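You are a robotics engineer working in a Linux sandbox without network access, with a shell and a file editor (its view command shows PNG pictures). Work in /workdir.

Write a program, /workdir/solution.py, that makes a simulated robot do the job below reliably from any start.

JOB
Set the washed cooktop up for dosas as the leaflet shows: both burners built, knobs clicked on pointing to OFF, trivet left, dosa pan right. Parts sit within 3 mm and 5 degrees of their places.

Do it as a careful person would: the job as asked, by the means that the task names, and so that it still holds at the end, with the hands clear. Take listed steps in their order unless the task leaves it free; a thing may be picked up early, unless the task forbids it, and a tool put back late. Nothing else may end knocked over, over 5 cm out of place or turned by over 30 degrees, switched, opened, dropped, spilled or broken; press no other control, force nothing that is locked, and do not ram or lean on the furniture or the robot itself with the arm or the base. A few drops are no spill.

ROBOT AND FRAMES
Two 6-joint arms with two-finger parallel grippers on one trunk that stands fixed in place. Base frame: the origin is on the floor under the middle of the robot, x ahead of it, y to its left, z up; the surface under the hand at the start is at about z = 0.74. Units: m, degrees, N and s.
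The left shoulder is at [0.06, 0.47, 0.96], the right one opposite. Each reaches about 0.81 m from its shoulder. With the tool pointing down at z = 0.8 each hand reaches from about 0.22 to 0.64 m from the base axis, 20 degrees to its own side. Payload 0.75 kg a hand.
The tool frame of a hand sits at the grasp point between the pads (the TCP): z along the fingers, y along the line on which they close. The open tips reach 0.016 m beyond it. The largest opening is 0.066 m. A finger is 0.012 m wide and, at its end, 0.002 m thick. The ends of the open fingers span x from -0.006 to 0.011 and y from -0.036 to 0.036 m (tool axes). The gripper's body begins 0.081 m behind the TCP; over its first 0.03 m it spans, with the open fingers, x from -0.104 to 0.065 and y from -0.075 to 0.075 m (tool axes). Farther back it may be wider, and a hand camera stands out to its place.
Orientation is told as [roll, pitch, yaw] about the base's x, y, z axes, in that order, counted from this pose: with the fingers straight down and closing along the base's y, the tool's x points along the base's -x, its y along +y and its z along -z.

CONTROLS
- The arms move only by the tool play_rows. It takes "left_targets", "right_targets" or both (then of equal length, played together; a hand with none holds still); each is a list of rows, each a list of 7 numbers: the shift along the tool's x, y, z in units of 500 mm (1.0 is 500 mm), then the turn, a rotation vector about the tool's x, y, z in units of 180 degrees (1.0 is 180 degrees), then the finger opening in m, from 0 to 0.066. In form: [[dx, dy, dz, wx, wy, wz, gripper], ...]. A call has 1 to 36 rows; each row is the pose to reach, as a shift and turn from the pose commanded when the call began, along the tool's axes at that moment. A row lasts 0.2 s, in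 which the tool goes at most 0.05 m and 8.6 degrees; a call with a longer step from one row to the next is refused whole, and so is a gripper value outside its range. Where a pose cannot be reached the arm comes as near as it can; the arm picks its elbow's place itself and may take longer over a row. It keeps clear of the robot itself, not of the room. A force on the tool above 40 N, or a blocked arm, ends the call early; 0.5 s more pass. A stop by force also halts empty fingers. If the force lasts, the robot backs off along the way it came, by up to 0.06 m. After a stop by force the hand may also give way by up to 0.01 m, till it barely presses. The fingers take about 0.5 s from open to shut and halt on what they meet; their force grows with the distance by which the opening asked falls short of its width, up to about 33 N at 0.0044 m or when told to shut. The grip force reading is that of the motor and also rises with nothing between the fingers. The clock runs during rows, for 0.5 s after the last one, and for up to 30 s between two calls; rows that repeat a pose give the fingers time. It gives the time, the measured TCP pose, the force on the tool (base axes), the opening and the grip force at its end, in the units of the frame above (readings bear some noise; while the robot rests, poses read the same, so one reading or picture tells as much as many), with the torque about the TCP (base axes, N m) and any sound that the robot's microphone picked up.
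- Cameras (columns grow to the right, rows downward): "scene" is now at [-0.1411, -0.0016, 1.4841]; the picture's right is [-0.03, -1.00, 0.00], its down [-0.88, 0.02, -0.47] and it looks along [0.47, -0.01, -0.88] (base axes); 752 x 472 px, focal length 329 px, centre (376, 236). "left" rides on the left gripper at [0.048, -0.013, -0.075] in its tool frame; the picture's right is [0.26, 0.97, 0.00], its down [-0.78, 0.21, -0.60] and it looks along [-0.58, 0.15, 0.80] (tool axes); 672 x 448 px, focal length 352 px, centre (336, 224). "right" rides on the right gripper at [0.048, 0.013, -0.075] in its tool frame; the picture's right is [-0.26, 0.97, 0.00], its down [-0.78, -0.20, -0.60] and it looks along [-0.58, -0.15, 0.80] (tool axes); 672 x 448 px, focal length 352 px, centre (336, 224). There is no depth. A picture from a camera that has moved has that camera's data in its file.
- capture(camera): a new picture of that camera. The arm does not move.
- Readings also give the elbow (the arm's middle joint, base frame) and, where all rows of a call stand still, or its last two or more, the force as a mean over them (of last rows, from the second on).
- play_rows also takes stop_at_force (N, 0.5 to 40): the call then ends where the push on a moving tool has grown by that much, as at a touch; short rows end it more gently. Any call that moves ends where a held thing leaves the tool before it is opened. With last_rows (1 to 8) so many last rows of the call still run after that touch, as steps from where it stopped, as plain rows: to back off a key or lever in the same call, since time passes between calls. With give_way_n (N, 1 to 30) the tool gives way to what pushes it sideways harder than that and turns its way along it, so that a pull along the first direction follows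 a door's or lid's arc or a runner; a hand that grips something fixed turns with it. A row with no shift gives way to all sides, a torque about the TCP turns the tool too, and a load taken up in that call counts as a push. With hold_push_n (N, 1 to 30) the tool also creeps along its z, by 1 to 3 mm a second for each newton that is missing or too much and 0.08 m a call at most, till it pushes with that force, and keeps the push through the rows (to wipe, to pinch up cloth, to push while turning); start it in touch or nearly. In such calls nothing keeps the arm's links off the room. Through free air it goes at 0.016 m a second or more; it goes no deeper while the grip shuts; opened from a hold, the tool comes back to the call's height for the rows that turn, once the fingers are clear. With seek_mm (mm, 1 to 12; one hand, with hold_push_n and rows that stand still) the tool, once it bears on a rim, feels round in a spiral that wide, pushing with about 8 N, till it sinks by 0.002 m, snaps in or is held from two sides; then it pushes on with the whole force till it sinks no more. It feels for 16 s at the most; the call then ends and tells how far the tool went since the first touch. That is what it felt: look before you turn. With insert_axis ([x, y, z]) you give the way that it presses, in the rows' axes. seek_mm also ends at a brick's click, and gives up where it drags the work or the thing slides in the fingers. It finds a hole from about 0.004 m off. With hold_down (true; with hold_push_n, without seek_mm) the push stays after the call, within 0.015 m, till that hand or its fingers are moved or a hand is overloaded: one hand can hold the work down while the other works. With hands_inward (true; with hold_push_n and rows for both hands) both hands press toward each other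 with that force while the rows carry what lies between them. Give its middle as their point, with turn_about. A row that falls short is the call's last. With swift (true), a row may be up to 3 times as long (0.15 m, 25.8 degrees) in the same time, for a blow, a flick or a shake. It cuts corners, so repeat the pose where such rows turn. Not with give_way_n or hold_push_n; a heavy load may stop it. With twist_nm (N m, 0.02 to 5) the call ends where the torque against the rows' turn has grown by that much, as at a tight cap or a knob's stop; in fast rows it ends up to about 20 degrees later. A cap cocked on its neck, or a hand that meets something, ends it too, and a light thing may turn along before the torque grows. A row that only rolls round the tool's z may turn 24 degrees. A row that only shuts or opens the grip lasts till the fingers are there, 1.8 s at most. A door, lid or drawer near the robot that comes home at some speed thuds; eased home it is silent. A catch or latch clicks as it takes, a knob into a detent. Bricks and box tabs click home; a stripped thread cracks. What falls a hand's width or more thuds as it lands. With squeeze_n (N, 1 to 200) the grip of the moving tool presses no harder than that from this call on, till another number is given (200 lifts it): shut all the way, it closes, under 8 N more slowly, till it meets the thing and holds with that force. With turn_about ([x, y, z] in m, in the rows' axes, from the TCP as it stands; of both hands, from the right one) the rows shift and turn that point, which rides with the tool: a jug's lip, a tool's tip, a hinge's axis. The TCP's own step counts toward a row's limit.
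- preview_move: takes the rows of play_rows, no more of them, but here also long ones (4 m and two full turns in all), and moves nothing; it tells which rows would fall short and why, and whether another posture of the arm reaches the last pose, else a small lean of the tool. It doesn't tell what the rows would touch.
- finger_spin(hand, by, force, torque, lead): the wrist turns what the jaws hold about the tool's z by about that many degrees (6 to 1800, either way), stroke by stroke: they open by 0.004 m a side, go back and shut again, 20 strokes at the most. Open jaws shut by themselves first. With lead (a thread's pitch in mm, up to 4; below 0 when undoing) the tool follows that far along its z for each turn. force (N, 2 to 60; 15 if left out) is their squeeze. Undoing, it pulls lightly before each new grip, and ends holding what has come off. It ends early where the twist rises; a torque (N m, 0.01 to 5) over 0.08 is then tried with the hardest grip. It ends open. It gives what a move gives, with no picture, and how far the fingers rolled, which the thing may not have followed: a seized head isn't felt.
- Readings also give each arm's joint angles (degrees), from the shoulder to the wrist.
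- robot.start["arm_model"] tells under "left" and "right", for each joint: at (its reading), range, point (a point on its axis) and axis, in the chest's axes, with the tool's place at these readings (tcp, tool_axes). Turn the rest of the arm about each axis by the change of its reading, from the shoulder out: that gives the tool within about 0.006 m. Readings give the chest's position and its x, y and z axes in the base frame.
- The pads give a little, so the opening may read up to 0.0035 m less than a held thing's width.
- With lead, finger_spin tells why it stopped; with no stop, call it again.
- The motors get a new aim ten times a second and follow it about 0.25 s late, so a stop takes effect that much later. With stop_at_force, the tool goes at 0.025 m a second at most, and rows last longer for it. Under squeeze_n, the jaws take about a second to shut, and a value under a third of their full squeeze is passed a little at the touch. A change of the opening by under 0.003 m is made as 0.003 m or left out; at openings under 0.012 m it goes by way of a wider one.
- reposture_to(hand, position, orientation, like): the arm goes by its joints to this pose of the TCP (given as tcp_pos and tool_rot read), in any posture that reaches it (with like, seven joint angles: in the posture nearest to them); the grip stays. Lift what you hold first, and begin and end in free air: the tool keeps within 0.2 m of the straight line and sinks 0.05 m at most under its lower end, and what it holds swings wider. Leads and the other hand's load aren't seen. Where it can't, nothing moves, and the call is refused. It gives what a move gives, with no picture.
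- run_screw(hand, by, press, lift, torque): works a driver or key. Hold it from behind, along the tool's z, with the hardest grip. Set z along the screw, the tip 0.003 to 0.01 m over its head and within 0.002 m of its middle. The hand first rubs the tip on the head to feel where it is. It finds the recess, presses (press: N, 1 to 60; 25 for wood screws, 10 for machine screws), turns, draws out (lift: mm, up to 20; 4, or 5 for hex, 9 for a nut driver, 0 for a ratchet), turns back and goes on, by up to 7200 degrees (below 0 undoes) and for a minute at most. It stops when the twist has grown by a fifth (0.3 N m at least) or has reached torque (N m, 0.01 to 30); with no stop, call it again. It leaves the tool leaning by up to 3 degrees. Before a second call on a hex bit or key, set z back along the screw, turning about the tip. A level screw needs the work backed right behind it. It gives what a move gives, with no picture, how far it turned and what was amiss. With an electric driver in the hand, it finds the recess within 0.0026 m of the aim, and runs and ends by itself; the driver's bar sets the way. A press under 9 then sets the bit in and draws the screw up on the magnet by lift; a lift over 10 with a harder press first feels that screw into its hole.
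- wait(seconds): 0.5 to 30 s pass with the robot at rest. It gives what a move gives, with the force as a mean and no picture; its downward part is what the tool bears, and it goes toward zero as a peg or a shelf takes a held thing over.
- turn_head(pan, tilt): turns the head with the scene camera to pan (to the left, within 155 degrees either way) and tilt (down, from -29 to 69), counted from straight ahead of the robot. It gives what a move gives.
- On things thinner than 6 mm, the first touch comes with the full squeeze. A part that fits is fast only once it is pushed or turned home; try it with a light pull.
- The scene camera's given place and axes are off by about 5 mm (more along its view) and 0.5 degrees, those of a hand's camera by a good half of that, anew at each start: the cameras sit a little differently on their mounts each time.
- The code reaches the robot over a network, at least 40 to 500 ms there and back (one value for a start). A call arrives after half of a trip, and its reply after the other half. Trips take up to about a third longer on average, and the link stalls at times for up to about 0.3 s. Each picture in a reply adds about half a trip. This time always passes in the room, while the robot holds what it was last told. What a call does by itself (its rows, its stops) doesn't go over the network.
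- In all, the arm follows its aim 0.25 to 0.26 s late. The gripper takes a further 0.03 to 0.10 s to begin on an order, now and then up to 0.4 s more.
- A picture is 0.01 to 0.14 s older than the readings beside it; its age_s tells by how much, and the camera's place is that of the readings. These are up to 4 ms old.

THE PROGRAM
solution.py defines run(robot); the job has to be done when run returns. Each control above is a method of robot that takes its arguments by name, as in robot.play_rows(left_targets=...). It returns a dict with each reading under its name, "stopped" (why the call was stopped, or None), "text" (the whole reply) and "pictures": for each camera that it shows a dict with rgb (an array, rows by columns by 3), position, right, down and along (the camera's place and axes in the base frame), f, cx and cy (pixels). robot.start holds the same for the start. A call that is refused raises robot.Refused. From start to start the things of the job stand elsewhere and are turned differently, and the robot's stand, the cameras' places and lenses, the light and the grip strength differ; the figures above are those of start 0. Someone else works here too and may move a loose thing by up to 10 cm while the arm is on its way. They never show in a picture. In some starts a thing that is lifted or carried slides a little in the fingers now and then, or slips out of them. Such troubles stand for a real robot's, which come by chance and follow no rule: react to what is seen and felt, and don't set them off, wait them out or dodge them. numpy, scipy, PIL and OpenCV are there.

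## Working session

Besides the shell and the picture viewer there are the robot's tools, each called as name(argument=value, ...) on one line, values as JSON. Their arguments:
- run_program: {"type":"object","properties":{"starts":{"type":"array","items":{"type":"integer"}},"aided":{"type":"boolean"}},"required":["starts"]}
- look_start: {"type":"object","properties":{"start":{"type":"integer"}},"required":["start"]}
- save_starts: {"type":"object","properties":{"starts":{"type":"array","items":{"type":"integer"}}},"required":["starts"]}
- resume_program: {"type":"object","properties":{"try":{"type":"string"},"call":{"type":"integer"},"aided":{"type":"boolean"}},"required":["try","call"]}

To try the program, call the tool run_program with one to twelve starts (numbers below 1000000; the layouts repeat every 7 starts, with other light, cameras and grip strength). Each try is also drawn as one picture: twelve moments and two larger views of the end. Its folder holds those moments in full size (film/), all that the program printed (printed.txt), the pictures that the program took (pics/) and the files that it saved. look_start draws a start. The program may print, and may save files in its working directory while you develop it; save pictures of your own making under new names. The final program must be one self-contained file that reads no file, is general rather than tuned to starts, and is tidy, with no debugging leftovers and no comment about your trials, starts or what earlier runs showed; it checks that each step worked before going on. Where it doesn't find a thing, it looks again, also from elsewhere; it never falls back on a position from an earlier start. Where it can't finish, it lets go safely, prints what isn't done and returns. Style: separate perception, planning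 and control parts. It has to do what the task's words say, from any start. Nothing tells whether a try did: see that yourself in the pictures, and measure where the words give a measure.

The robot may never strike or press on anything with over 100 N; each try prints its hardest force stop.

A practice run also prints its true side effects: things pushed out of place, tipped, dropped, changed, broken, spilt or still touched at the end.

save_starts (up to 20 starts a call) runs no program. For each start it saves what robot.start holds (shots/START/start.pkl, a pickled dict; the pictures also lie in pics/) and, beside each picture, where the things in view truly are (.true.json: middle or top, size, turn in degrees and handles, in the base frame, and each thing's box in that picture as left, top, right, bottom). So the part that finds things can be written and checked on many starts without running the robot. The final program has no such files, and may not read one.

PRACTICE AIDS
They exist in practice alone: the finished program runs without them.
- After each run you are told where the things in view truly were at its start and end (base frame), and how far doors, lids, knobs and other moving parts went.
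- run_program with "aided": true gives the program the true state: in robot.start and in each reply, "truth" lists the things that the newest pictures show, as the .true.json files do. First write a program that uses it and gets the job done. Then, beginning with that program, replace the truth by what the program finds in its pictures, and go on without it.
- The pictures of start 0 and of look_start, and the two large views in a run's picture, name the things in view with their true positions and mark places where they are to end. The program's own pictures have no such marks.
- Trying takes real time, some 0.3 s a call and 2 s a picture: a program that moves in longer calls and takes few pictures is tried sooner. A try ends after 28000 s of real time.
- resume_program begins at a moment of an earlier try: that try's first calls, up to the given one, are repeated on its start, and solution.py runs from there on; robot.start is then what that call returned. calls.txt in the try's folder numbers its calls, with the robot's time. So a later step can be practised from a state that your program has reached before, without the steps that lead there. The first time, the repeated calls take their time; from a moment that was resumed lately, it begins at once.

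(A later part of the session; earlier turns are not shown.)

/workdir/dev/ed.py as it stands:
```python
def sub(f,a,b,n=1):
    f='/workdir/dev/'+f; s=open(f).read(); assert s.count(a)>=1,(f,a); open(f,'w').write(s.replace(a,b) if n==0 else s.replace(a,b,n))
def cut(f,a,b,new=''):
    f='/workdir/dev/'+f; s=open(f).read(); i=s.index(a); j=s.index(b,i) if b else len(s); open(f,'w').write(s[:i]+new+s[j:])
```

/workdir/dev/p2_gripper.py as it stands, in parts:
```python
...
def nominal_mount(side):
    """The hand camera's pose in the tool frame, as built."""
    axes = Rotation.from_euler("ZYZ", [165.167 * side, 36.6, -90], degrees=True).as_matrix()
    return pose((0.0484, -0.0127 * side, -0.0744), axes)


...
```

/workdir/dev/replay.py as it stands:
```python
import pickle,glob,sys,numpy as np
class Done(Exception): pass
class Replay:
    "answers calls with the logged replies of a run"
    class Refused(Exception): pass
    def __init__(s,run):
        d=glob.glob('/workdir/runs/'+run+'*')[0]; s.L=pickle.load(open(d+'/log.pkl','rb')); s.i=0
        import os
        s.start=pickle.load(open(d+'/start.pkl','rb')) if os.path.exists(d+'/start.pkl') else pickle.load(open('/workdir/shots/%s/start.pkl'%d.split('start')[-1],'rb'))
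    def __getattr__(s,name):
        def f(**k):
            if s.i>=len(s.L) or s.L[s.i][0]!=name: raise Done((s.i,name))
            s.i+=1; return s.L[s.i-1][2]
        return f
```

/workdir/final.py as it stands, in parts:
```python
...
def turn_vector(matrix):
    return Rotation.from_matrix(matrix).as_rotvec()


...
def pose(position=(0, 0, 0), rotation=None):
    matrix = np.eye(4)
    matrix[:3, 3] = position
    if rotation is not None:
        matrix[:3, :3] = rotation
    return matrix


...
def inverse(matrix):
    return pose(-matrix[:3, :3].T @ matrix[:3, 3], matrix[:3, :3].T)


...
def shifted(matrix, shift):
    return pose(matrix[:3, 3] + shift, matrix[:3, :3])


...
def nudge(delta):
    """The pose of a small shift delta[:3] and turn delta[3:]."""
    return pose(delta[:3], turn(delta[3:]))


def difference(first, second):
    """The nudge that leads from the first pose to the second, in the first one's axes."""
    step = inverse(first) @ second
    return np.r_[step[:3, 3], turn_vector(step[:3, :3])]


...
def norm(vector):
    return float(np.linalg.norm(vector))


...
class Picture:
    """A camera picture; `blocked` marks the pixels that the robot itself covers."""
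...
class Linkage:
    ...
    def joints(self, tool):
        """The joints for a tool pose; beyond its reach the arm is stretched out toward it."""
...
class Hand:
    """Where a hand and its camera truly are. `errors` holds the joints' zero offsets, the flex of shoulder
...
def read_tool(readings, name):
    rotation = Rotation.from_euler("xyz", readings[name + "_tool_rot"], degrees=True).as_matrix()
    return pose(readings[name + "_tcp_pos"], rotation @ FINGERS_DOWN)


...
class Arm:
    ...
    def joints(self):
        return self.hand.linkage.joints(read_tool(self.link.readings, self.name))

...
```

```bash
cd /workdir; cat > tmp/kn3.py <<'E'
import sys; sys.path.insert(0,'/workdir/dev')
from pd_job import *
from replay import *
import glob
for d in sorted(glob.glob('/workdir/runs/06[34]_*'))[4:10]:
    run=d.split('/')[-1]; R=Replay(run); out=[]
    for name in ('left','right'):
        h=Hand(name,R.start); A=[];b=[]; rd=R.start; N=[]
        for n,(nm,k,r) in enumerate(R.L):
            if 'left_tcp_pos' in r: rd=r
            if nm=='capture' and k['camera']==name:
                p=Picture(r['pictures'][name]); T=read_tool(rd,name); A.append(np.c_[np.eye(3),T[:3,:3]]); b.append(p.camera[:3,3]-T[:3,3]); N.append(n+1)
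        A=np.vstack(A); b=np.concatenate(b); x=np.linalg.lstsq(A,b,rcond=None)[0]; res=(b-A@x).reshape(-1,3)*1000
        print(run,name,'base',x[:3]*1000,'mount',x[3:]*1000,'told',h.told_mount[:3,3]*1000,'res sd',res.std(0),'chest',R.start['chest position'])
R=Replay('064_start21'); print({k:v for k,v in R.L[276][2]['pictures']['left'].items() if k!='rgb'}); print(R.L[276][2]['text'][:1500]); print(R.L[275][2]['text'][:1500])
E
python3 tmp/kn3.py; sed -n 1,63p dev/p3_kinematics.py
```

```text
063_start18 left base [ 0.42  0.85 -0.22] mount [ 48.25 -12.79 -74.59] told [ 47.9  -11.6  -74.33] res sd [0.14 0.18 0.34] chest [-0.0002, 0.0001, 0.96]
063_start18 right base [-0.09  0.82 -0.14] mount [ 48.23  12.78 -74.63] told [ 48.09  13.59 -74.66] res sd [0.17 0.19 0.26] chest [-0.0002, 0.0001, 0.96]
063_start19 left base [ 0.12  0.76 -0.25] mount [ 48.21 -12.78 -74.71] told [ 48.17 -12.29 -74.62] res sd [0.18 0.2  0.16] chest [0.0001, 0.0001, 0.96]
063_start19 right base [-0.34  0.66 -0.1 ] mount [ 48.2   12.79 -74.58] told [ 48.62  13.76 -74.62] res sd [0.16 0.17 0.2 ] chest [0.0001, 0.0001, 0.96]
064_start20 left base [-0.68  0.15 -0.12] mount [ 48.22 -12.76 -74.56] told [ 48.93 -12.82 -74.18] res sd [0.23 0.23 0.55] chest [-0.0002, 0.0001, 0.96]
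064_start20 right base [-0.55 -0.22 -0.09] mount [ 48.17  12.76 -74.61] told [ 49.05  12.86 -74.32] res sd [0.16 0.17 0.18] chest [-0.0002, 0.0001, 0.96]
064_start21 left base [-0.35 -0.93 -0.33] mount [ 48.22 -12.82 -74.74] told [ 48.69 -13.7  -74.55] res sd [0.15 0.17 0.19] chest [0.0002, -0.0001, 0.9601]
064_start21 right base [ 0.33 -0.8  -0.49] mount [ 48.22  12.71 -74.95] told [ 47.92  12.19 -74.36] res sd [0.15 0.18 0.16] chest [0.0002, -0.0001, 0.9601]
064_start22 left base [-0.28 -0.82 -0.04] mount [ 48.21 -12.78 -74.51] told [ 48.26 -13.52 -74.31] res sd [0.2  0.17 0.27] chest [0.0, -0.0001, 0.96]
064_start22 right base [ 0.24 -0.73 -0.16] mount [ 48.21  12.77 -74.63] told [ 47.94  12.01 -74.39] res sd [0.21 0.2  0.2 ] chest [0.0, -0.0001, 0.96]
064_start23 left base [ 0.29  0.62 -0.14] mount [ 48.19 -12.78 -74.6 ] told [ 47.98 -12.31 -74.58] res sd [0.19 0.21 0.32] chest [0.0001, 0.0, 0.96]
064_start23 right base [-0.07  0.53 -0.08] mount [ 48.22  12.78 -74.55] told [ 48.34  13.54 -74.69] res sd [0.2  0.19 0.2 ] chest [0.0001, 0.0, 0.96]
{'position': array([0.47, 0.1 , 0.96]), 'right': array([ 0.22, -0.97, -0.04]), 'down': array([-0.77, -0.2 ,  0.6 ]), 'along': array([-0.6 , -0.11, -0.8 ]), 'f': 352.5, 'cx': 336.0, 'cy': 224.0, 'age_s': 0.091}
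taken
time_s: 704.9
left_tcp_pos: [0.4168, 0.0888, 0.8891]
left_tool_rot: [-1.9, -1.1, 178.0]
left_contact_force: [4.4, -5.8, 0.3]
left_wrist_torque: [0.08, 0.02, 0.04]
left_finger_gap: 0.0123
left_gripper_force: 33.1
left_joint angles: [47.1, 39.5, 0.0, 63.1, -0.6, 79.6, -134.8]
left_elbow: [0.221, 0.297, 1.1542]
right_tcp_pos: [0.2714, -0.5188, 1.0792]
right_tool_rot: [0.0, 1.7, -1.3]
right_contact_force: [1.9, -0.1, 0.1]
right_wrist_torque: [0.08, 0.02, 0.01]
right_finger_gap: 0.066
right_gripper_force: 0.0
right_joint angles: [-12.7, -25.6, 0.0, 111.3, -0.3, 96.0, -11.4]
right_elbow: [-0.0141, -0.4531, 1.256]
left joints allow a turn about the tool's z of: [40.0, -310.0]
chest position: [0.0002, -0.0001, 0.9601]
chest axes: [[1.0, 0.0, 0.0], [0.0, 1.0, 0.0], [0.0, 0.0, 1.0]]
head pan, tilt: [-0.1, 52.0]
from p2_gripper import *  #dev

# ======================================================================================
# The arms' kinematics. Joints, in degrees: waist, shoulder, elbow, forearm roll, wrist, tool roll.
# ======================================================================================

UPPER_ARM, ELBOW_BEND = math.hypot(0.3, 0.06), math.degrees(math.atan2(0.06, 0.3))
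FOREARM, HAND = 0.3, 0.1997
SHOULDER, ELBOW = 1, 2
JOINT_RANGE = np.array([(-170, 170), (-100, 68), (22, 172), (-155, 155), (12, 122), (-168, 168)], float)
TOOL_IN_WRIST = np.array([[0.0, 0.0, 1.0], [0.0, 1.0, 0.0], [-1.0, 0.0, 0.0]])


class Linkage:
    """One arm's ideal chain from the shoulder to the TCP."""

    def __init__(self, side, shoulder):
        self.side, self.shoulder = side, np.asarray(shoulder, float)

    def tool(self, joints):
        waist, shoulder, elbow, roll, wrist, spin = joints
        heading = rot_z(-self.side * waist)
        forearm = heading @ rot_y(shoulder + elbow - 90)
        hand = forearm @ rot_x(-self.side * roll) @ rot_y(wrist) @ rot_x(-self.side * spin)
        upper = heading @ rot_y(shoulder + ELBOW_BEND)
        position = self.shoulder + UPPER_ARM * upper[:, 2] + FOREARM * forearm[:, 0] + HAND * hand[:, 0]
        return pose(position, hand @ TOOL_IN_WRIST)

    def joints(self, tool):
        """The joints for a tool pose; beyond its reach the arm is stretched out toward it."""
        x, y, z = tool[:3, 3] - HAND * tool[:3, 2] - self.shoulder
        reach = min(max(math.sqrt(x * x + y * y + z * z), 0.02), UPPER_ARM + FOREARM - 1e-6)
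        heading, rise = math.atan2(y, x) / DEG, math.atan2(z, math.hypot(x, y)) / DEG
        lift = math.acos((UPPER_ARM ** 2 + reach ** 2 - FOREARM ** 2) / (2 * UPPER_ARM * reach)) / DEG
        pitch = math.acos((FOREARM ** 2 + reach ** 2 - UPPER_ARM ** 2) / (2 * FOREARM * reach)) / DEG - rise
        shoulder = 90 - rise - lift - ELBOW_BEND
        hand = (rot_z(heading) @ rot_y(pitch)).T @ tool[:3, :3] @ TOOL_IN_WRIST.T
        roll, spin = math.atan2(hand[1, 0], -hand[2, 0]) / DEG, math.atan2(hand[0, 1], hand[0, 2]) / DEG
        wrist = math.acos(max(-1.0, min(1.0, hand[0, 0]))) / DEG
        return np.array([-self.side * heading, shoulder, pitch + 90 - shoulder,
                         -self.side * roll, wrist, -self.side * spin])

    def jacobian(self, joints):
        """The TCP's shift for each degree of each joint."""
        here = self.tool(joints)[:3, 3]
        return np.array([(self.tool(joints + 0.01 * step)[:3, 3] - here) / 0.01 for step in np.eye(6)]).T


def joint_margin(joints):
    """Degrees between the joints and the nearest end of their working ranges."""
    return float(min((joints - JOINT_RANGE[:, 0]).min(), (JOINT_RANGE[:, 1] - joints).min()))


def gravity_sag(joints):
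    """How far the arm's own weight turns each soft joint from its aim."""
    pitch = (joints[1] + joints[2] - 90) * DEG
    upper, fore, hand = math.sin((joints[1] + ELBOW_BEND) * DEG), math.cos(pitch), math.cos(pitch + joints[4] * DEG)
    return np.array([0, 0.96 * upper + 0.59 * fore + 0.15 * hand, 0.57 * fore + 0.12 * hand, 0, 0.07, 0])


def joint_friction(joints):
    """How far each joint trails its aim through friction."""
    return np.array([0.24, 0.25 + 0.44 * abs(gravity_sag(joints)[1]), 0.47, 0.17, 0.13, 0.32])
```

```bash
cd /workdir; cat dev/p2_gripper.py | sed -n 1,30p; grep -n "read_tool\|told_mount" dev/p*.py; cat > tmp/kn4.py <<'E'
import sys; sys.path.insert(0,'/workdir/dev')
from pd_job import *
from replay import *
import glob
np.set_printoptions(precision=3)
for d in sorted(glob.glob('/workdir/runs/06[34]_*'))[2:12]:
    run=d.split('/')[-1]; R=Replay(run); out=[]
    for name in ('left','right'):
        h=Hand(name,R.start); A=[];b=[]; rd=R.start; c=[]; M=nominal_mount(h.side); E=[]; tt=[]
        for n,(nm,k,r) in enumerate(R.L):
            if 'left_tcp_pos' in r: rd=r
            if nm=='capture' and k['camera']==name:
                p=Picture(r['pictures'][name]); T=read_tool(rd,name); A.append(np.c_[np.eye(3),T[:3,:3]]); C=p.camera@inverse(M)
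                b.append(C[:3,3]-T[:3,3]); c.append(turn_vector(C[:3,:3]@T[:3,:3].T)/DEG); tt.append(rd['time_s'])
        A=np.vstack(A); b=np.concatenate(b); c=np.concatenate(c); x=np.linalg.lstsq(A,b,rcond=None)[0]; y=np.linalg.lstsq(A,c,rcond=None)[0]; res=(c-A@y).reshape(-1,3)
        s0=difference(read_tool(R.start,name),Picture(R.start['pictures'][name]).camera@inverse(M))
        print(run[4:],name[0],'pos base',x[:3]*1000,'mount',x[3:]*1000,'rot base',y[:3],'mount',y[3:],'res',np.median(np.abs(res),0))
E
python3 tmp/kn4.py
```

```text
from p1_edges import *  #dev

SIDES = {"left": 1, "right": -1}
MOUNT_SPREAD = spread((2.0, 2.0, 4.5), 0.3)


def nominal_mount(side):
    """The hand camera's pose in the tool frame, as built."""
    axes = Rotation.from_euler("ZYZ", [165.167 * side, 36.6, -90], degrees=True).as_matrix()
    return pose((0.0484, -0.0127 * side, -0.0744), axes)


def paint_hull(mask, picture, points):
    """Marks the convex hull of points that are given in the camera's frame."""
    near = 0.01
    ahead, behind = points[points[:, 2] >= near], points[points[:, 2] < near]
    if len(ahead) == 0:
        return
    share = (ahead[:, None, 2:] - near) / (ahead[:, None, 2:] - behind[None, :, 2:])
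    cuts = ahead[:, None] + share * (behind[None] - ahead[:, None])
    pixels = np.clip(picture.project(np.vstack([ahead, cuts.reshape(-1, 3)])), -3e4, 3e4)
    cv2.fillConvexPoly(mask, cv2.convexHull(np.int32(np.rint(pixels))), 1)


def widened(mask, radius):
    return cv2.dilate(mask, cv2.getStructuringElement(cv2.MORPH_ELLIPSE, (2 * radius + 1,) * 2))


class Fingers:
    """Both fingers in the tool frame. Their points are (x, outward from the pad, z) in mm."""
dev/p5_world.py:43:        self.told_mount = inverse(read_tool(start, name)) @ Picture(start["pictures"][name]).camera
dev/p5_world.py:63:        return self.linkage.joints(picture.camera @ inverse(self.told_mount))
dev/p5_world.py:82:def read_tool(readings, name):
dev/p9_arm.py:49:        self.aim = read_tool(link.readings, self.name)
dev/p9_arm.py:56:        return self.hand.linkage.joints(read_tool(self.link.readings, self.name))
dev/p9_arm.py:72:            self.aim = read_tool(reply, self.name) if reply["stopped"] else tool
dev/p9_arm.py:74:            self.aim = read_tool(self.link.readings, self.name)
start16 l pos base [ 0.046 -0.559 -0.224] mount [-0.299 -0.123 -0.293] rot base [ 0.086 -0.    -0.05 ] mount [-0.011 -0.047 -0.012] res [0.035 0.033 0.034]
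start16 r pos base [ 0.431 -0.336 -0.09 ] mount [-0.144  0.028 -0.317] rot base [ 0.082 -0.018 -0.035] mount [ 0.016 -0.016  0.014] res [0.025 0.026 0.026]
start17 l pos base [ 0.164  0.587 -0.119] mount [-0.286 -0.06  -0.207] rot base [ 0.013  0.028 -0.069] mount [-0.011 -0.043  0.01 ] res [0.026 0.021 0.026]
start17 r pos base [-0.113  0.58  -0.183] mount [-0.225 -0.023 -0.328] rot base [ 0.029  0.013 -0.084] mount [ 0.018 -0.027 -0.007] res [0.032 0.028 0.024]
start18 l pos base [ 0.398  0.922 -0.253] mount [-0.226 -0.144 -0.242] rot base [ 0.086 -0.    -0.073] mount [-0.008 -0.036 -0.007] res [0.02  0.026 0.028]
start18 r pos base [-0.05   0.89  -0.141] mount [-0.201  0.016 -0.289] rot base [ 0.082 -0.012 -0.059] mount [ 0.006 -0.033  0.001] res [0.032 0.027 0.024]
start19 l pos base [ 0.201  0.625 -0.228] mount [-0.262 -0.117 -0.372] rot base [-0.096 -0.078 -0.056] mount [-0.017 -0.042  0.014] res [0.025 0.026 0.025]
start19 r pos base [-0.24   0.55  -0.093] mount [-0.244  0.038 -0.214] rot base [-0.08  -0.076 -0.053] mount [ 0.009 -0.04   0.02 ] res [0.028 0.027 0.023]
start20 l pos base [-0.637  0.183 -0.109] mount [-0.239 -0.067 -0.185] rot base [ 0.029 -0.032  0.011] mount [-0.003 -0.044  0.011] res [0.033 0.033 0.026]
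start20 r pos base [-0.536 -0.168 -0.089] mount [-0.275  0.058 -0.246] rot base [ 0.035 -0.014  0.014] mount [ 0.006 -0.036  0.01 ] res [0.023 0.03  0.033]
start21 l pos base [-0.364 -1.035 -0.288] mount [-0.215 -0.065 -0.356] rot base [-0.094  0.013  0.022] mount [-0.01  -0.034 -0.009] res [0.03  0.028 0.028]
start21 r pos base [ 0.333 -0.905 -0.518] mount [-0.244  0.032 -0.616] rot base [-0.106  0.002  0.052] mount [ 0.012 -0.038  0.026] res [0.03  0.023 0.034]
start22 l pos base [-0.302 -0.79  -0.056] mount [-0.228 -0.092 -0.133] rot base [ 0.039  0.012 -0.032] mount [-0.005 -0.027 -0.01 ] res [0.025 0.025 0.029]
start22 r pos base [ 0.232 -0.696 -0.207] mount [-0.23   0.036 -0.3  ] rot base [ 0.04   0.021 -0.055] mount [ 0.02  -0.033 -0.039] res [0.03  0.03  0.028]
start23 l pos base [ 0.271  0.614 -0.138] mount [-0.26  -0.029 -0.244] rot base [-0.017  0.038  0.038] mount [-0.022 -0.046  0.016] res [0.028 0.029 0.022]
start23 r pos base [-0.125  0.516 -0.096] mount [-0.252  0.091 -0.171] rot base [-0.023  0.041  0.023] mount [ 0.003 -0.051 -0.   ] res [0.023 0.03  0.033]
start24 l pos base [ 0.403 -0.69  -0.201] mount [-0.26  -0.043 -0.285] rot base [ 0.005 -0.028  0.008] mount [-0.013 -0.038  0.009] res [0.029 0.029 0.029]
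start24 r pos base [ 0.634 -0.333 -0.105] mount [-0.231  0.07  -0.247] rot base [ 0.009 -0.037 -0.007] mount [ 0.007 -0.026 -0.009] res [0.029 0.029 0.022]
start25 l pos base [-1.006  0.218 -0.32 ] mount [-0.199 -0.034 -0.296] rot base [-0.134  0.085 -0.017] mount [-0.005 -0.026  0.008] res [0.022 0.022 0.024]
start25 r pos base [-1.004 -0.322 -0.292] mount [-0.219  0.02  -0.254] rot base [-0.12   0.097 -0.017] mount [ 0.016 -0.036  0.002] res [0.031 0.032 0.03 ]
```

```bash
cd /workdir; cat > tmp/kn5.py <<'E'
import sys; sys.path.insert(0,'/workdir/dev')
from pd_job import *
from replay import *
import glob
np.set_printoptions(precision=3)
def sk(v): return np.array([[0,-v[2],v[1]],[v[2],0,-v[0]],[-v[1],v[0],0]])
for d in sorted(glob.glob('/workdir/runs/06[34]_*'))[2:10]:
    run=d.split('/')[-1]; R=Replay(run); A=[];b=[]; N=[]
    for name in ('left','right'):
        h=Hand(name,R.start); rd=R.start; M=nominal_mount(h.side)@np.eye(4); M[:3,3]+=np.array([-.24,-.06*h.side,-.27])*MM
        for n,(nm,k,r) in enumerate(R.L):
            if 'left_tcp_pos' in r: rd=r
            if nm=='capture' and k['camera']==name:
                p=Picture(r['pictures'][name]); T=read_tool(rd,name); C=p.camera@inverse(M)
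                A.append(np.c_[np.eye(3),-sk(T[:3,3])]); b.append(C[:3,3]-T[:3,3]); N.append(n+1)
    A=np.vstack(A); b=np.concatenate(b); x=np.linalg.lstsq(A,b,rcond=None)[0]; res=(b-A@x).reshape(-1,3)*1000; nr=norm(res,axis=1)
    print(run,x/U6,'median',np.median(nr).round(2),'90%',np.percentile(nr,90).round(2),'worst',[(N[i],round(nr[i],2)) for i in np.argsort(-nr)[:6]])
E
python3 tmp/kn5.py; grep -n "capture\|Picture(\|joints_in\|\.camera\b" dev/p*.py
```

```text
dev/p1_edges.py:51:        self.camera = pose(data["position"], left @ right)
dev/p5_world.py:28:        return picture.camera @ nudge(errors)
dev/p5_world.py:43:        self.told_mount = inverse(read_tool(start, name)) @ Picture(start["pictures"][name]).camera
dev/p5_world.py:62:    def joints_in(self, picture):
dev/p5_world.py:63:        return self.linkage.joints(picture.camera @ inverse(self.told_mount))
dev/p5_world.py:66:        return self.tool(self.joints_in(picture), errors) @ self.mount
dev/p5_world.py:104:        return self.camera.viewpoint(self.picture, self.camera.errors)
dev/p5_world.py:147:            self.fade_local_error(camera, camera.joints_in(picture))
dev/p5_world.py:155:        return inverse(view.camera.viewpoint(view.picture, errors)) @ thing.pose
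dev/p5_world.py:159:        errors = view.camera.errors
dev/p5_world.py:164:            for index, step in zip(self.span[view.camera], np.eye(len(errors)) * 1e-5):
dev/p5_world.py:172:            if other.pose is None or other.holder not in (None, view.camera):
dev/p5_world.py:185:        expected = self.relative(view, thing, view.camera.errors)
dev/p5_world.py:192:        expected = self.relative(view, thing, view.camera.errors)
dev/p6_search.py:79:            if found.merit >= view.camera.least_merit and all(
dev/p9_arm.py:40:    def capture(self, camera):
dev/p9_arm.py:41:        return Picture(self.call("capture", camera=camera)["pictures"][camera])
dev/pa_looks.py:46:        return self.world.view(self.link.capture(arm.name), arm.hand, arm.gap)
dev/pa_looks.py:51:        return self.world.view(self.link.capture("scene"), self.world.head)
dev/pa_looks.py:58:            view = self.world.view(self.link.capture("scene"), self.world.head)
dev/pa_looks.py:72:                pictures.append(self.link.capture(arm.name))
dev/pc_pan.py:127:            self.link.capture("scene"); log_truth(self, pan, "reared"); checkpoint(self)  #dev
dev/pc_pan.py:196:            view = self.world.view(self.link.capture("scene"), self.world.head)
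dev/pc_pan.py:223:        self.link.capture("scene"); log_truth(self, pan, "rest")  #devTraceback (most recent call last):
  File "/workdir/tmp/kn5.py", line 16, in <module>
    A=np.vstack(A); b=np.concatenate(b); x=np.linalg.lstsq(A,b,rcond=None)[0]; res=(b-A@x).reshape(-1,3)*1000; nr=norm(res,axis=1)
                                                                                                                  ~~~~^^^^^^^^^^^^
TypeError: norm() got an unexpected keyword argument 'axis'
```

```bash
cd /workdir; sed -i 's/nr=norm(res,axis=1)/nr=np.linalg.norm(res,axis=1)/' tmp/kn5.py; python3 tmp/kn5.py | sed 's/np.float64//g'; sed -n 1,148p dev/p1_edges.py
```

```text
063_start16 [ 0.146 -0.682 -0.116 -0.005  0.003  0.015] median 0.34 90% 0.72 worst [(115, (1.48)), (330, (1.18)), (389, (1.15)), (282, (1.14)), (29, (1.13)), (90, (1.1))]
063_start17 [ 0.048  0.752 -0.156 -0.001  0.    -0.023] median 0.3 90% 0.53 worst [(107, (1.67)), (46, (1.57)), (500, (1.08)), (159, (1.07)), (168, (0.93)), (21, (0.89))]
063_start18 [ 0.01   1.018 -0.109 -0.008  0.012 -0.029] median 0.35 90% 0.6 worst [(355, (2.29)), (265, (1.64)), (214, (1.17)), (164, (0.9)), (29, (0.87)), (201, (0.83))]
063_start19 [ 0.015  0.753 -0.153 -0.006 -0.    -0.031] median 0.32 90% 0.59 worst [(92, (1.03)), (195, (0.83)), (114, (0.8)), (234, (0.76)), (59, (0.75)), (351, (0.71))]
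064_start20 [-0.511 -0.13  -0.192 -0.003 -0.005  0.009] median 0.33 90% 0.71 worst [(10, (3.8)), (461, (1.65)), (42, (1.32)), (340, (1.28)), (234, (1.24)), (307, (1.19))]
064_start21 [-0.079 -1.581 -0.263 -0.006 -0.008  0.06 ] median 0.3 90% 0.53 worst [(156, (0.85)), (25, (0.8)), (45, (0.76)), (225, (0.75)), (215, (0.74)), (256, (0.71))]
064_start22 [ 0.005 -1.035 -0.228 -0.002 -0.006  0.03 ] median 0.38 90% 0.75 worst [(162, (1.54)), (135, (1.06)), (359, (1.01)), (296, (0.99)), (321, (0.98)), (290, (0.93))]
064_start23 [ 0.099  0.984 -0.148  0.012  0.001 -0.026] median 0.3 90% 0.62 worst [(111, (1.67)), (528, (1.22)), (388, (1.2)), (10, (1.14)), (62, (1.08)), (186, (1.07))]
from p0_geometry import *  #dev

# ======================================================================================
# Perception 1: fitting the outline of a known shape to the edges in a picture.
# ======================================================================================

GREY, YELLOW = 0, 1
DIRECTIONS = 16


@dataclass
class Outline:
    """Edge points of a shape. `sign` is +1 where the picture is brighter on the `out` side,
    -1 where it is darker there and 0 where it may be either."""
    points: np.ndarray
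    tangent: np.ndarray
    out: np.ndarray
    sign: np.ndarray
    channel: np.ndarray
    weight: np.ndarray

    @staticmethod
    def of(points, tangent, out, sign, channel=GREY, weight=1.0):
        count = len(points)
        return Outline(points, np.broadcast_to(tangent, (count, 3)), np.broadcast_to(out, (count, 3)),
                       np.full(count, sign), np.full(count, channel), np.full(count, weight))

    @staticmethod
    def join(outlines):
        return Outline(*(np.concatenate(column) for column in zip(*(vars(o).values() for o in outlines))))

    def __getitem__(self, keep):
        return Outline(*(column[keep] for column in vars(self).values()))

    def __len__(self):
        return len(self.points)

    def moved(self, frame):
        axes = frame[:3, :3].T
        return Outline(apply(frame, self.points), self.tangent @ axes, self.out @ axes,
                       self.sign, self.channel, self.weight)


class Picture:
    """A camera picture; `blocked` marks the pixels that the robot itself covers."""

    def __init__(self, data):
        self.focal = float(data["f"])
        self.centre = np.array([data["cx"] - 0.5, data["cy"] - 0.5])
        left, _, right = np.linalg.svd(np.array([data["right"], data["down"], data["along"]], float).T)
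        self.camera = pose(data["position"], left @ right)
        self.prepare(data["rgb"])

    def with_pixels(self, rgb):
        other = copy.copy(self)
        other.prepare(rgb)
        return other

    def prepare(self, rgb):
        self.rgb = np.uint8(rgb)
        self.height, self.width = self.rgb.shape[:2]
        self.blocked = np.zeros((self.height, self.width), np.uint8)
        colour = self.rgb.astype(np.float32)
        grey = cv2.GaussianBlur(colour @ np.float32([0.33, 0.45, 0.22]), (0, 0), 0.7)
        self.white = float(np.percentile(grey[::4, ::4], 90))
        smooth = cv2.GaussianBlur(colour, (0, 0), 0.9)
        yellow = 200 * (smooth[..., 0] - smooth[..., 2]) / (smooth[..., 0] + smooth[..., 2] + 40)
        self.channels = [grey * np.float32(200 / self.white), yellow]
        self.scales = [cv2.GaussianBlur(self.channels[GREY], (0, 0), 2) * 0.035 + 1.2, np.full_like(yellow, 5.0)]
        self._maps = {}

    def project(self, points):
        """Pixels of points that are given in the camera's frame."""
        return self.centre + self.focal * points[..., :2] / np.maximum(points[..., 2:], 1e-3)

    def rays(self, pixels):
        plane = (np.asarray(pixels, float) - self.centre) / self.focal
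        return np.concatenate([plane, np.ones_like(plane[..., :1])], -1)

    def sample(self, image, pixels):
        flat = np.float32(pixels).reshape(len(pixels), -1, 2)
        values = cv2.remap(image, flat[..., 0], flat[..., 1], cv2.INTER_LINEAR, borderMode=cv2.BORDER_REPLICATE)
        return values.reshape(pixels.shape[:-1])

    def shows(self, pixels, mask=None, border=3):
        column, row = np.moveaxis(np.rint(np.clip(pixels, -1, 9999)).astype(np.int32), -1, 0)
        inside = (column >= border) & (column < self.width - border) & (row >= border) & (row < self.height - border)
        mask = self.blocked if mask is None else mask
        return inside & (mask[np.clip(row, 0, self.height - 1), np.clip(column, 0, self.width - 1)] == 0)

    def edge_maps(self, channel, radius):
        """For each direction, how well an edge that faces that way shows within `radius` pixels;
        the second half of the stack is for edges of either sign."""
        if (channel, 0) not in self._maps:
            image = cv2.GaussianBlur(self.channels[channel], (0, 0), 0.7)
            across, down = (cv2.Sobel(image, cv2.CV_32F, *axis, scale=1 / 8) for axis in ((1, 0), (0, 1)))
            size = np.hypot(across, down) + 1e-6
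            strength = size ** 2 / (size ** 2 + self.scales[channel] ** 2)
            maps = []
            for angle in np.arange(DIRECTIONS) * 2 * np.pi / DIRECTIONS:
                facing = (across * np.float32(np.cos(angle)) + down * np.float32(np.sin(angle))) / size
                maps.append(np.uint8(255 * strength * np.clip((facing - 0.82) / 0.14, 0, 1)))
            half = DIRECTIONS // 2
            self._maps[channel, 0] = maps + [np.maximum(maps[i], maps[i + half]) for i in range(half)]
        if (channel, radius) not in self._maps:
            kernel = cv2.getStructuringElement(cv2.MORPH_ELLIPSE, (2 * radius + 1,) * 2)
            self._maps[channel, radius] = np.array([cv2.dilate(m, kernel) for m in self._maps[channel, 0]])
        return self._maps[channel, radius]


@dataclass
class Fit:
    """A shape's pose in the camera's frame, with the share of its outline that was found there."""
    pose: np.ndarray
    covariance: np.ndarray
    support: float = 0.0
    length: float = 0.0
    surprise: float = 0.0

    @property
    def merit(self):
        return self.support - 0.004 * self.surprise ** 2


class Trace:
    """An outline as it falls on the picture: pixels, normals, and their change with a nudge."""

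    def __init__(self, picture, outline, placed, mask=None, whole=False, most=np.inf, step=2.5):
        points = apply(placed, outline.points)
        pixels = picture.project(points)
        keep = np.flatnonzero((points[:, 2] > 0.02) & (whole | picture.shows(pixels, mask)))
        keep = keep[np.linspace(0, len(keep) - 1, min(len(keep), most)).astype(int)]
        outline, points, pixels = outline[keep], points[keep], pixels[keep]
        depth = points[:, 2]
        slope = np.zeros((len(points), 2, 3))
        slope[:, 0, 0] = slope[:, 1, 1] = 1
        slope[:, :, 2] = -points[:, :2] / depth[:, None]
        slope = (slope * (picture.focal / depth)[:, None, None]) @ placed[:3, :3]
        along = np.einsum("nij,nj->ni", slope, outline.tangent)
        normal = unit(np.c_[along[:, 1], -along[:, 0]])
        normal *= np.where(np.einsum("ni,nij,nj->n", normal, slope, outline.out) < 0, -1, 1)[:, None]
        self.outline, self.points, self.pixels, self.normal = outline, points, pixels, normal
        self.weight = outline.weight * np.minimum(np.linalg.norm(along, axis=1) / step, 1.0)
        self.motion = np.concatenate([slope, np.cross(outline.points[:, None], slope)], axis=2)
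        self.across = np.einsum("ni,nij->nj", normal, self.motion)


def nearest_edges(picture, trace, reach):
```

```bash
cd /workdir; cat > tmp/kn6.py <<'E'
import sys; sys.path.insert(0,'/workdir/dev')
from pd_job import *
from replay import *
import glob
np.set_printoptions(precision=3)
X={'left':[], 'right':[]}; S0={'left':[], 'right':[]}
for d in sorted(glob.glob('/workdir/runs/06[34]_*')):
    run=d.split('/')[-1]; R=Replay(run)
    for name in ('left','right'):
        h=Hand(name,R.start); A=[];b=[]; rd=R.start; c=[]; M=nominal_mount(h.side)
        for n,(nm,k,r) in enumerate(R.L):
            if 'left_tcp_pos' in r: rd=r
            if nm=='capture' and k['camera']==name:
                p=Picture(r['pictures'][name]); T=read_tool(rd,name); A.append(np.c_[np.eye(3),T[:3,:3]]); C=p.camera@inverse(M)
                b.append(C[:3,3]-T[:3,3]); c.append(turn_vector(C[:3,:3]@T[:3,:3].T))
        A=np.vstack(A); b=np.concatenate(b); c=np.concatenate(c); w=np.ones(len(b))
        for _ in range(8): x=np.linalg.lstsq(A*w[:,None],b*w,rcond=None)[0]; w=1/np.sqrt(1+((b-A@x)/1e-4)**2)
        y=np.linalg.lstsq(A,c,rcond=None)[0]
        X[name].append(np.r_[x[3:],y[3:]]); C=Picture(R.start['pictures'][name]).camera@inverse(M); T=read_tool(R.start,name)
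        S0[name].append(((C[:3,3]-T[:3,3])-T[:3,:3]@x[3:]-x[:3])*1000)
for k in X:
    m=np.mean(X[k],0); print(k,m/U6,np.std(X[k],0)/U6); M=nudge(m)@nominal_mount(SIDES[k]); print(M[:3,3]*1000,Rotation.from_matrix(M[:3,:3]).as_euler('ZYZ',degrees=True)); print('start offset error',np.mean(S0[k],0),np.std(S0[k],0))
E
python3 tmp/kn6.py
```

```text
left [-0.232 -0.078 -0.27  -0.011 -0.036  0.004] [0.016 0.035 0.06  0.006 0.007 0.012]
[ 48.216 -12.789 -74.637] [165.169  36.638 -89.998]
start offset error [-0.025 -0.002  0.002] [0.112 0.181 0.191]
right [-0.237  0.044 -0.336  0.009 -0.033  0.002] [0.023 0.038 0.14  0.006 0.009 0.018]
[ 48.206  12.758 -74.706] [-165.164   36.635  -90.001]
start offset error [0.012 0.135 0.014] [0.137 0.123 0.122]
```

```bash
cd /workdir/dev; python3 - <<'E'
from ed import *
sub('p2_gripper.py','''    axes = Rotation.from_euler("ZYZ", [165.167 * side, 36.6, -90], degrees=True).as_matrix()
    return pose((0.0484, -0.0127 * side, -0.0744), axes)''','''    axes = Rotation.from_euler("ZYZ", [165.167 * side, 36.636, -90], degrees=True).as_matrix()
    return pose((0.04821, -0.01277 * side, -0.07465), axes)''')
sub('p5_world.py','''        self.told_mount = inverse(read_tool(start, name)) @ Picture(start["pictures"][name]).camera
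        self.mount = nominal_mount(self.side)
''','''        self.mount = self.told_mount = nominal_mount(self.side)
        camera = Picture(start["pictures"][name]).camera
        self.reading_offset = (read_tool(start, name) @ self.told_mount - camera)[:3, 3]
''')
sub('p5_world.py','''self.linkage.joints(picture.camera @ inverse(self.told_mount))''','''self.linkage.joints(shifted(picture.camera, self.reading_offset) @ inverse(self.told_mount))''')
E
cat pc_pan.py
```

```text
from pb_hands import *  #dev

# ======================================================================================
# Control 4: moving the pan.
# ======================================================================================

PAN_SHARES = {"left": 8.9, "right": 6.1}  # N, of its weight
PAN_PLAY = spread((6, 6, 3), (3, 2, 4))  # in the fingers


def borne_pose(holds):
    """Where the pan is by the arms that hold it: their grips fix a line in it, their turns the roll about that."""
    inner, outer = (np.array([apply(tool, FINGERTIP) for tool in tools])
                    for tools in (holds.values(), [arm.tool for arm in holds]))
    axes = Rotation.from_matrix([(arm.tool @ inverse(hold))[:3, :3] for arm, hold in holds.items()]).mean().as_matrix()
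    axes = turn(np.cross(unit(axes @ (inner[1] - inner[0])), unit(outer[1] - outer[0]))) @ axes
    return pose(outer.mean(0) - axes @ inner.mean(0), axes)


class PanHandler(Handler):
    def expect_pan(self, pan, where, shift_mm=6, turn_deg=3):
        self.world.put(pan, where, spread(shift_mm, turn_deg))

    def spot_pan(self, view, pan):
        """Its outline half fits at several poses close together, so the best of those is taken."""
        as_expected = self.world.match(view, pan)
        self.world.loosen(pan, PAN_PLAY)
        if self.world.match(view, pan) < as_expected + 0.06:
            self.world.loosen(pan, -PAN_PLAY)
        return self.world.observe(view, pan)

    def choose_ear(self, pan, yaw):
        """Both ears look alike: counts the one that lies nearer to this yaw as the pan's x."""
        if abs(wrap(yaw_of(pan.pose) - yaw)) > 90:
            self.world.put(pan, pan.pose @ flat_pose(0, 0, 0, 180), leeway(pan.shape, (1, 1, 1), 0.5, 1))

    def drag(self, arm, pan, grip, path):
        """Leads the pan over the table by its rim. Where it is seen to lag, the hand aims farther."""
        self.approach(arm, pan, grip)
        self.reach_in(arm, pan.pose @ grip.holding)
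        arm.set_opening(0, rows=4, squeeze_n=FULL_SQUEEZE)
        log("rim gap", arm.gap / MM)  #dev
        self.check_hold(arm, grip)
        hold, goal = inverse(pan.pose) @ arm.tool, path[-1]
        path = [pan.pose, *path[1:]]
        for _ in range(3):
            arm.follow([leg_through(arm.hand, [arm.tool] + [step @ hold for step in path[1:]])], 1.5 * SLOW, free=False)
            self.check_hold(arm, grip)
            end = arm.tool @ inverse(hold)
            self.world.put(pan, flat_pose(*end[:2, 3], pan.pose[2, 3], yaw_of(end)), leeway(pan.shape, (8, 8, 1), 0.5, 5))
            seen = self.spot(self.snap(arm), pan)
            log("wanted", goal[:3, 3] / MM, yaw_of(goal), "got", pan.pose[:3, 3] / MM, yaw_of(pan.pose), seen); log_truth(self, pan, "dragged")  #dev
            lag = (goal - pan.pose)[:3, 3] * [1, 1, 0]
            if not seen or norm(lag) < 7 * MM or not at_launch(self.world, goal):
                break
            path = sliding(end, shifted(path[-1], lag))
        arm.relax()
        self.world.loosen(pan, leeway(pan.shape, (3, 3, 0.1), 0.1, 3))
        arm.set_opening(grip.opening)
        arm.glide(backed(arm.tool, NEAR), CARRY)
        self.verify(pan)

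    def fetch(self, arm, pan):
        """Drags the pan to the mouth of the lane."""
        for _ in range(6):
            self.choose_ear(pan, LAUNCH_YAW)
            log("pan at", pan.pose[:3, 3] / MM, yaw_of(pan.pose)); log_truth(self, pan, "fetch")  #dev
            if at_launch(self.world, pan.pose):
                return
            plan = plan_drag(self.world, pan)
            if plan is None:
                break
            self.drag(arm, pan, *plan)
        raise Setback("the pan can't be brought within reach of both hands")

    def lead_ear(self, arm, steps):
        for load, stage in groupby(steps, key=lambda step: step[0]):
            arm.load = load
            tools = [tool for _, tool in stage]
            arm.follow([leg_through(arm.hand, [arm.tool, *tools])], SLOW, free=False)
            log("reared", arm.gap / MM, (arm.tool - tools[-1])[:3, 3] / MM, difference(tools[-1], arm.tool)[3:] / DEG, self.link.readings[arm.name + "_contact_force"])  #dev
            self.check_pinches(arm)

    def pinch_ear(self, arm, pan, grip):
        self.approach(arm, pan, grip)
        arm.glide(pan.pose @ grip.taking[0], SLOW, free=False)
        log("at ear", difference(pan.pose @ grip.taking[0], arm.tool) / U6)  #dev
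        arm.set_opening(0, rows=6, squeeze_n=FULL_SQUEEZE)
        log("ear gap", arm.gap / MM)  #dev
        self.check_pinches(arm)

    def pinch_rim(self, arm, pan):
        """Pinches the rim of the pan that the other hand holds, after a look from where its outline shows well."""
        def stance(back):
            return backed(pan.pose @ RIM_GRIP.holding, back)

        arm.opening = OPEN
        if lean_of(pan.pose) > 30:
            for tool in viewpoints(arm.hand, Relief(self.world), pan.pose[:3, 3], 0.36, 55, -150)[:20:7]:
                self.take_route(arm, tool)
                if self.spot_pan(self.get_bearings(arm), pan):
                    break
            else:
                raise Setback("the pan is not where it should stand")
            log_truth(self, pan, "vantage")  #dev
        self.take_route(arm, stance(FAR if lean_of(pan.pose) > 30 else NEAR))
        arm.opening = RIM_GRIP.opening
        arm.glide(stance(NEAR), SLOW)
        self.spot_pan(self.snap(arm), pan)
        log_truth(self, pan, "join")  #dev
        arm.glide(stance(0.025), SLOW)
        arm.settle(stance(0.025), FINGERTIP, tolerance=1.5 * MM)
        arm.glide(stance(0), SLOW, free=False)
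        log("at rim", difference(stance(0), arm.tool) / U6)  #dev
        arm.set_opening(0, rows=4, squeeze_n=FULL_SQUEEZE)
        log("rim gap", arm.gap / MM)  #dev
        self.check_hold(arm, RIM_GRIP)

    def stand_up(self, pan):
        """Stands the pan in the lane, with both hands on it. If that fails, it is laid down again where it was."""
        left, right = self.arms
        self.pinch_ear(right, pan, WEDGED_PINCH)
        steps = plan_rearing(self.world, pan)
        try:
            self.lead_ear(right, steps[1:])
            self.expect_pan(pan, right.tool @ inverse(EAR_PINCH.holding), 7, 5)
            self.link.capture("scene"); log_truth(self, pan, "reared"); checkpoint(self)  #dev
            for tries_left in (2, 1, 0):
                try:
                    return self.pinch_rim(left, pan)
                except Setback as setback:
                    log("SETBACK in join", setback)  #dev
                    if left.opening == 0:
                        left.set_opening(RIM_GRIP.opening)
                    left.glide(backed(left.tool, NEAR), SLOW)
                    self.world.loosen(pan, spread(5, 3))
                    if not tries_left:
                        raise
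        except Setback:
            self.miss(pan)
            if right.gap > 2 * MM:
                self.lead_ear(right, steps[nearest([tool for _, tool in steps], right.tool)::-1])
            raise

    def check_pinches(self, *arms):
        if min(arm.gap for arm in arms) < 2 * MM:
            raise Setback("the pan is not between the fingers")

    def holds_on(self, pan):
        return {arm: inverse(pan.pose) @ arm.tool for arm in self.arms}

    def take_weight(self, pan, *shares):
        holds = self.holds_on(pan)
        for share in shares:
            for arm in self.arms:
                arm.load = share * PAN_SHARES[arm.name]
            follow({arm: [np.array([arm.joints] * 2)] for arm in self.arms}, CREEP, free=False)
        self.expect_pan(pan, borne_pose(holds), 1, 0.7)
        log_truth(self, pan, "weight")  #dev

    def bearing_leg(self, arm, tools):
        """A stretched arm under load reads a large force when its elbow works against its shoulder, and the
        shoulder is too weak to lift. So it makes a short move up with the elbow, and down with the shoulder."""
        leg = leg_through(arm.hand, [arm.tool, *tools])
        if leg is not None and leg[0, ELBOW] < STRETCHED and np.ptp(leg[:, ELBOW]) < 7:
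            sparing_elbow = with_joint_at_rest(arm.hand, leg, ELBOW)
            sinks = sparing_elbow[-1, SHOULDER] > leg[0, SHOULDER]
            return sparing_elbow if sinks else with_joint_at_rest(arm.hand, leg, SHOULDER)
        return leg

    def bear(self, pan, path, pace, free=True):
        """Moves the pan through these poses with both hands; after a stop it goes on from where it is."""
        holds = self.holds_on(pan)
        for tries_left in range(4, -1, -1):
            try:
                follow({arm: [self.bearing_leg(arm, [step @ hold for step in path])] for arm, hold in holds.items()},
                       pace, free=free)
                break
            except Setback:
                self.check_pinches(*self.arms)
                path = path[nearest(path, borne_pose(holds)):]
                if not tries_left:
                    raise
        for arm, hold in holds.items(): log("  borne", arm.name, arm.gap / MM, (apply(arm.tool, FINGERTIP) - apply(path[-1] @ hold, FINGERTIP)) / MM, difference(path[-1] @ hold, arm.tool)[3:] / DEG, self.link.readings[arm.name + "_contact_force"], arm.joints.round(), arm.bias)  #dev
        self.check_pinches(*self.arms)
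        turned = norm(difference(pan.pose, path[-1])[3:]) / DEG
        self.expect_pan(pan, borne_pose(holds), 1 + turned / 40, (1.5 + turned / 25, 0.7, 0.7))
        self.watch(pan)

    def watch(self, pan):
        """Looks at the pan in the hands, through the left camera and from the head."""
        log_truth(self, pan, "by hands")  #dev
        self.spot_pan(self.snap(self.arms[0]), pan)
        log_truth(self, pan, "by left")  #dev
        if lean_of(pan.pose) < 30:
            view = self.world.view(self.link.capture("scene"), self.world.head)
            self.world.observe(view, self.world.cooktop)
            self.world.observe(view, pan)
            log_truth(self, pan, "by scene")  #dev

    def set_down(self, pan, goal):
        """Brings the pan true just over its goal and lowers it, until it is seen to sit there; then lets go."""
        def miss(height):
            found = difference(shifted(goal, height * UP), pan.pose)
            log("miss", height / MM, found / U6)  #dev
            return found

        for _ in range(3):
            for _ in range(5):
                self.bear(pan, [shifted(goal, 6 * MM * UP)], CREEP)
                off = miss(6 * MM)
                if norm(off[:2]) < 1.2 * MM and abs(off[2]) < 3 * MM and norm(off[3:]) < 1.5 * DEG:
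                    break
            for depth in (1.5 * MM, 3 * MM, 4 * MM):
                self.bear(pan, [shifted(goal, -depth * UP)], CREEP, free=False)
                if miss(0)[2] < 1.5 * MM and lean_of(pan.pose) < 1:
                    break
            if norm(miss(0)[:2]) < 1.6 * MM:
                break
        for arm in self.arms:
            arm.bias = np.zeros(6)
        self.take_weight(pan, 0.5, 0)
        self.link.capture("scene"); log_truth(self, pan, "rest")  #dev
        for arm, grip in zip(self.arms, (RIM_GRIP, EAR_PINCH)):
            arm.opening = grip.opening
        play({arm: [arm.aim] * 3 for arm in self.arms})
        self.world.put(pan, flat_pose(*pan.pose[:2, 3], goal[2, 3], yaw_of(pan.pose)), leeway(pan.shape, (3, 3, 0.6), 0.6, 3))
        for arm in self.arms:
            arm.glide(backed(arm.tool, NEAR), SLOW)

    def abandon(self, pan):
        """Lowers the pan onto whatever is under it, as far as the hands still have it."""
        holds = {arm: hold for arm, hold in self.holds_on(pan).items() if arm.opening == 0 and arm.gap > 2 * MM}
        drop = Relief(self.world, [pan]).above(apply(pan.pose, pan.shape.skin), 0).min()
        with suppress(Setback):
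            if holds and drop > 0:
                path = [shifted(pan.pose, -height * UP) for height in stepped(0, drop, 5)]
                follow({arm: [leg_through(arm.hand, [arm.tool] + [step @ hold for step in path])]
                        for arm, hold in holds.items()}, SLOW, free=False)
        self.miss(pan)

    def move_pan(self, pan, goal):
        self.fetch(self.arms[1], pan)
        checkpoint(self)  #dev
        self.stand_up(pan)
        checkpoint(self)  #dev
        try:
            self.take_weight(pan, 0.35, 0.7, 1)
            for path in plan_carry(pan, goal):
                self.bear(pan, path, 0.7 * SLOW)
            checkpoint(self)  #dev
            self.set_down(pan, goal)
        except Setback:
            self.abandon(pan)
            raise

    def adjust_pan(self, pan, goal):
        """Takes the pan up from its support again, to correct it by what it was seen to be off from above."""
        left, right = self.arms
        self.choose_ear(pan, yaw_of(goal))
        correction = goal @ inverse(pan.pose)
        self.pinch_ear(right, pan, EAR_PINCH)
        self.pinch_rim(left, pan)
        self.world.loosen(pan, leeway(pan.shape, (2, 2, 0.5), 0.5, 1))
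        self.watch(pan)
        goal = flat_pose(*(correction @ pan.pose)[:2, 3], goal[2, 3], yaw_of(correction @ pan.pose))
        self.take_weight(pan, 0.5, 1)
        self.bear(pan, [shifted(pan.pose, 8 * MM * UP)], CREEP)
        self.set_down(pan, goal)
```

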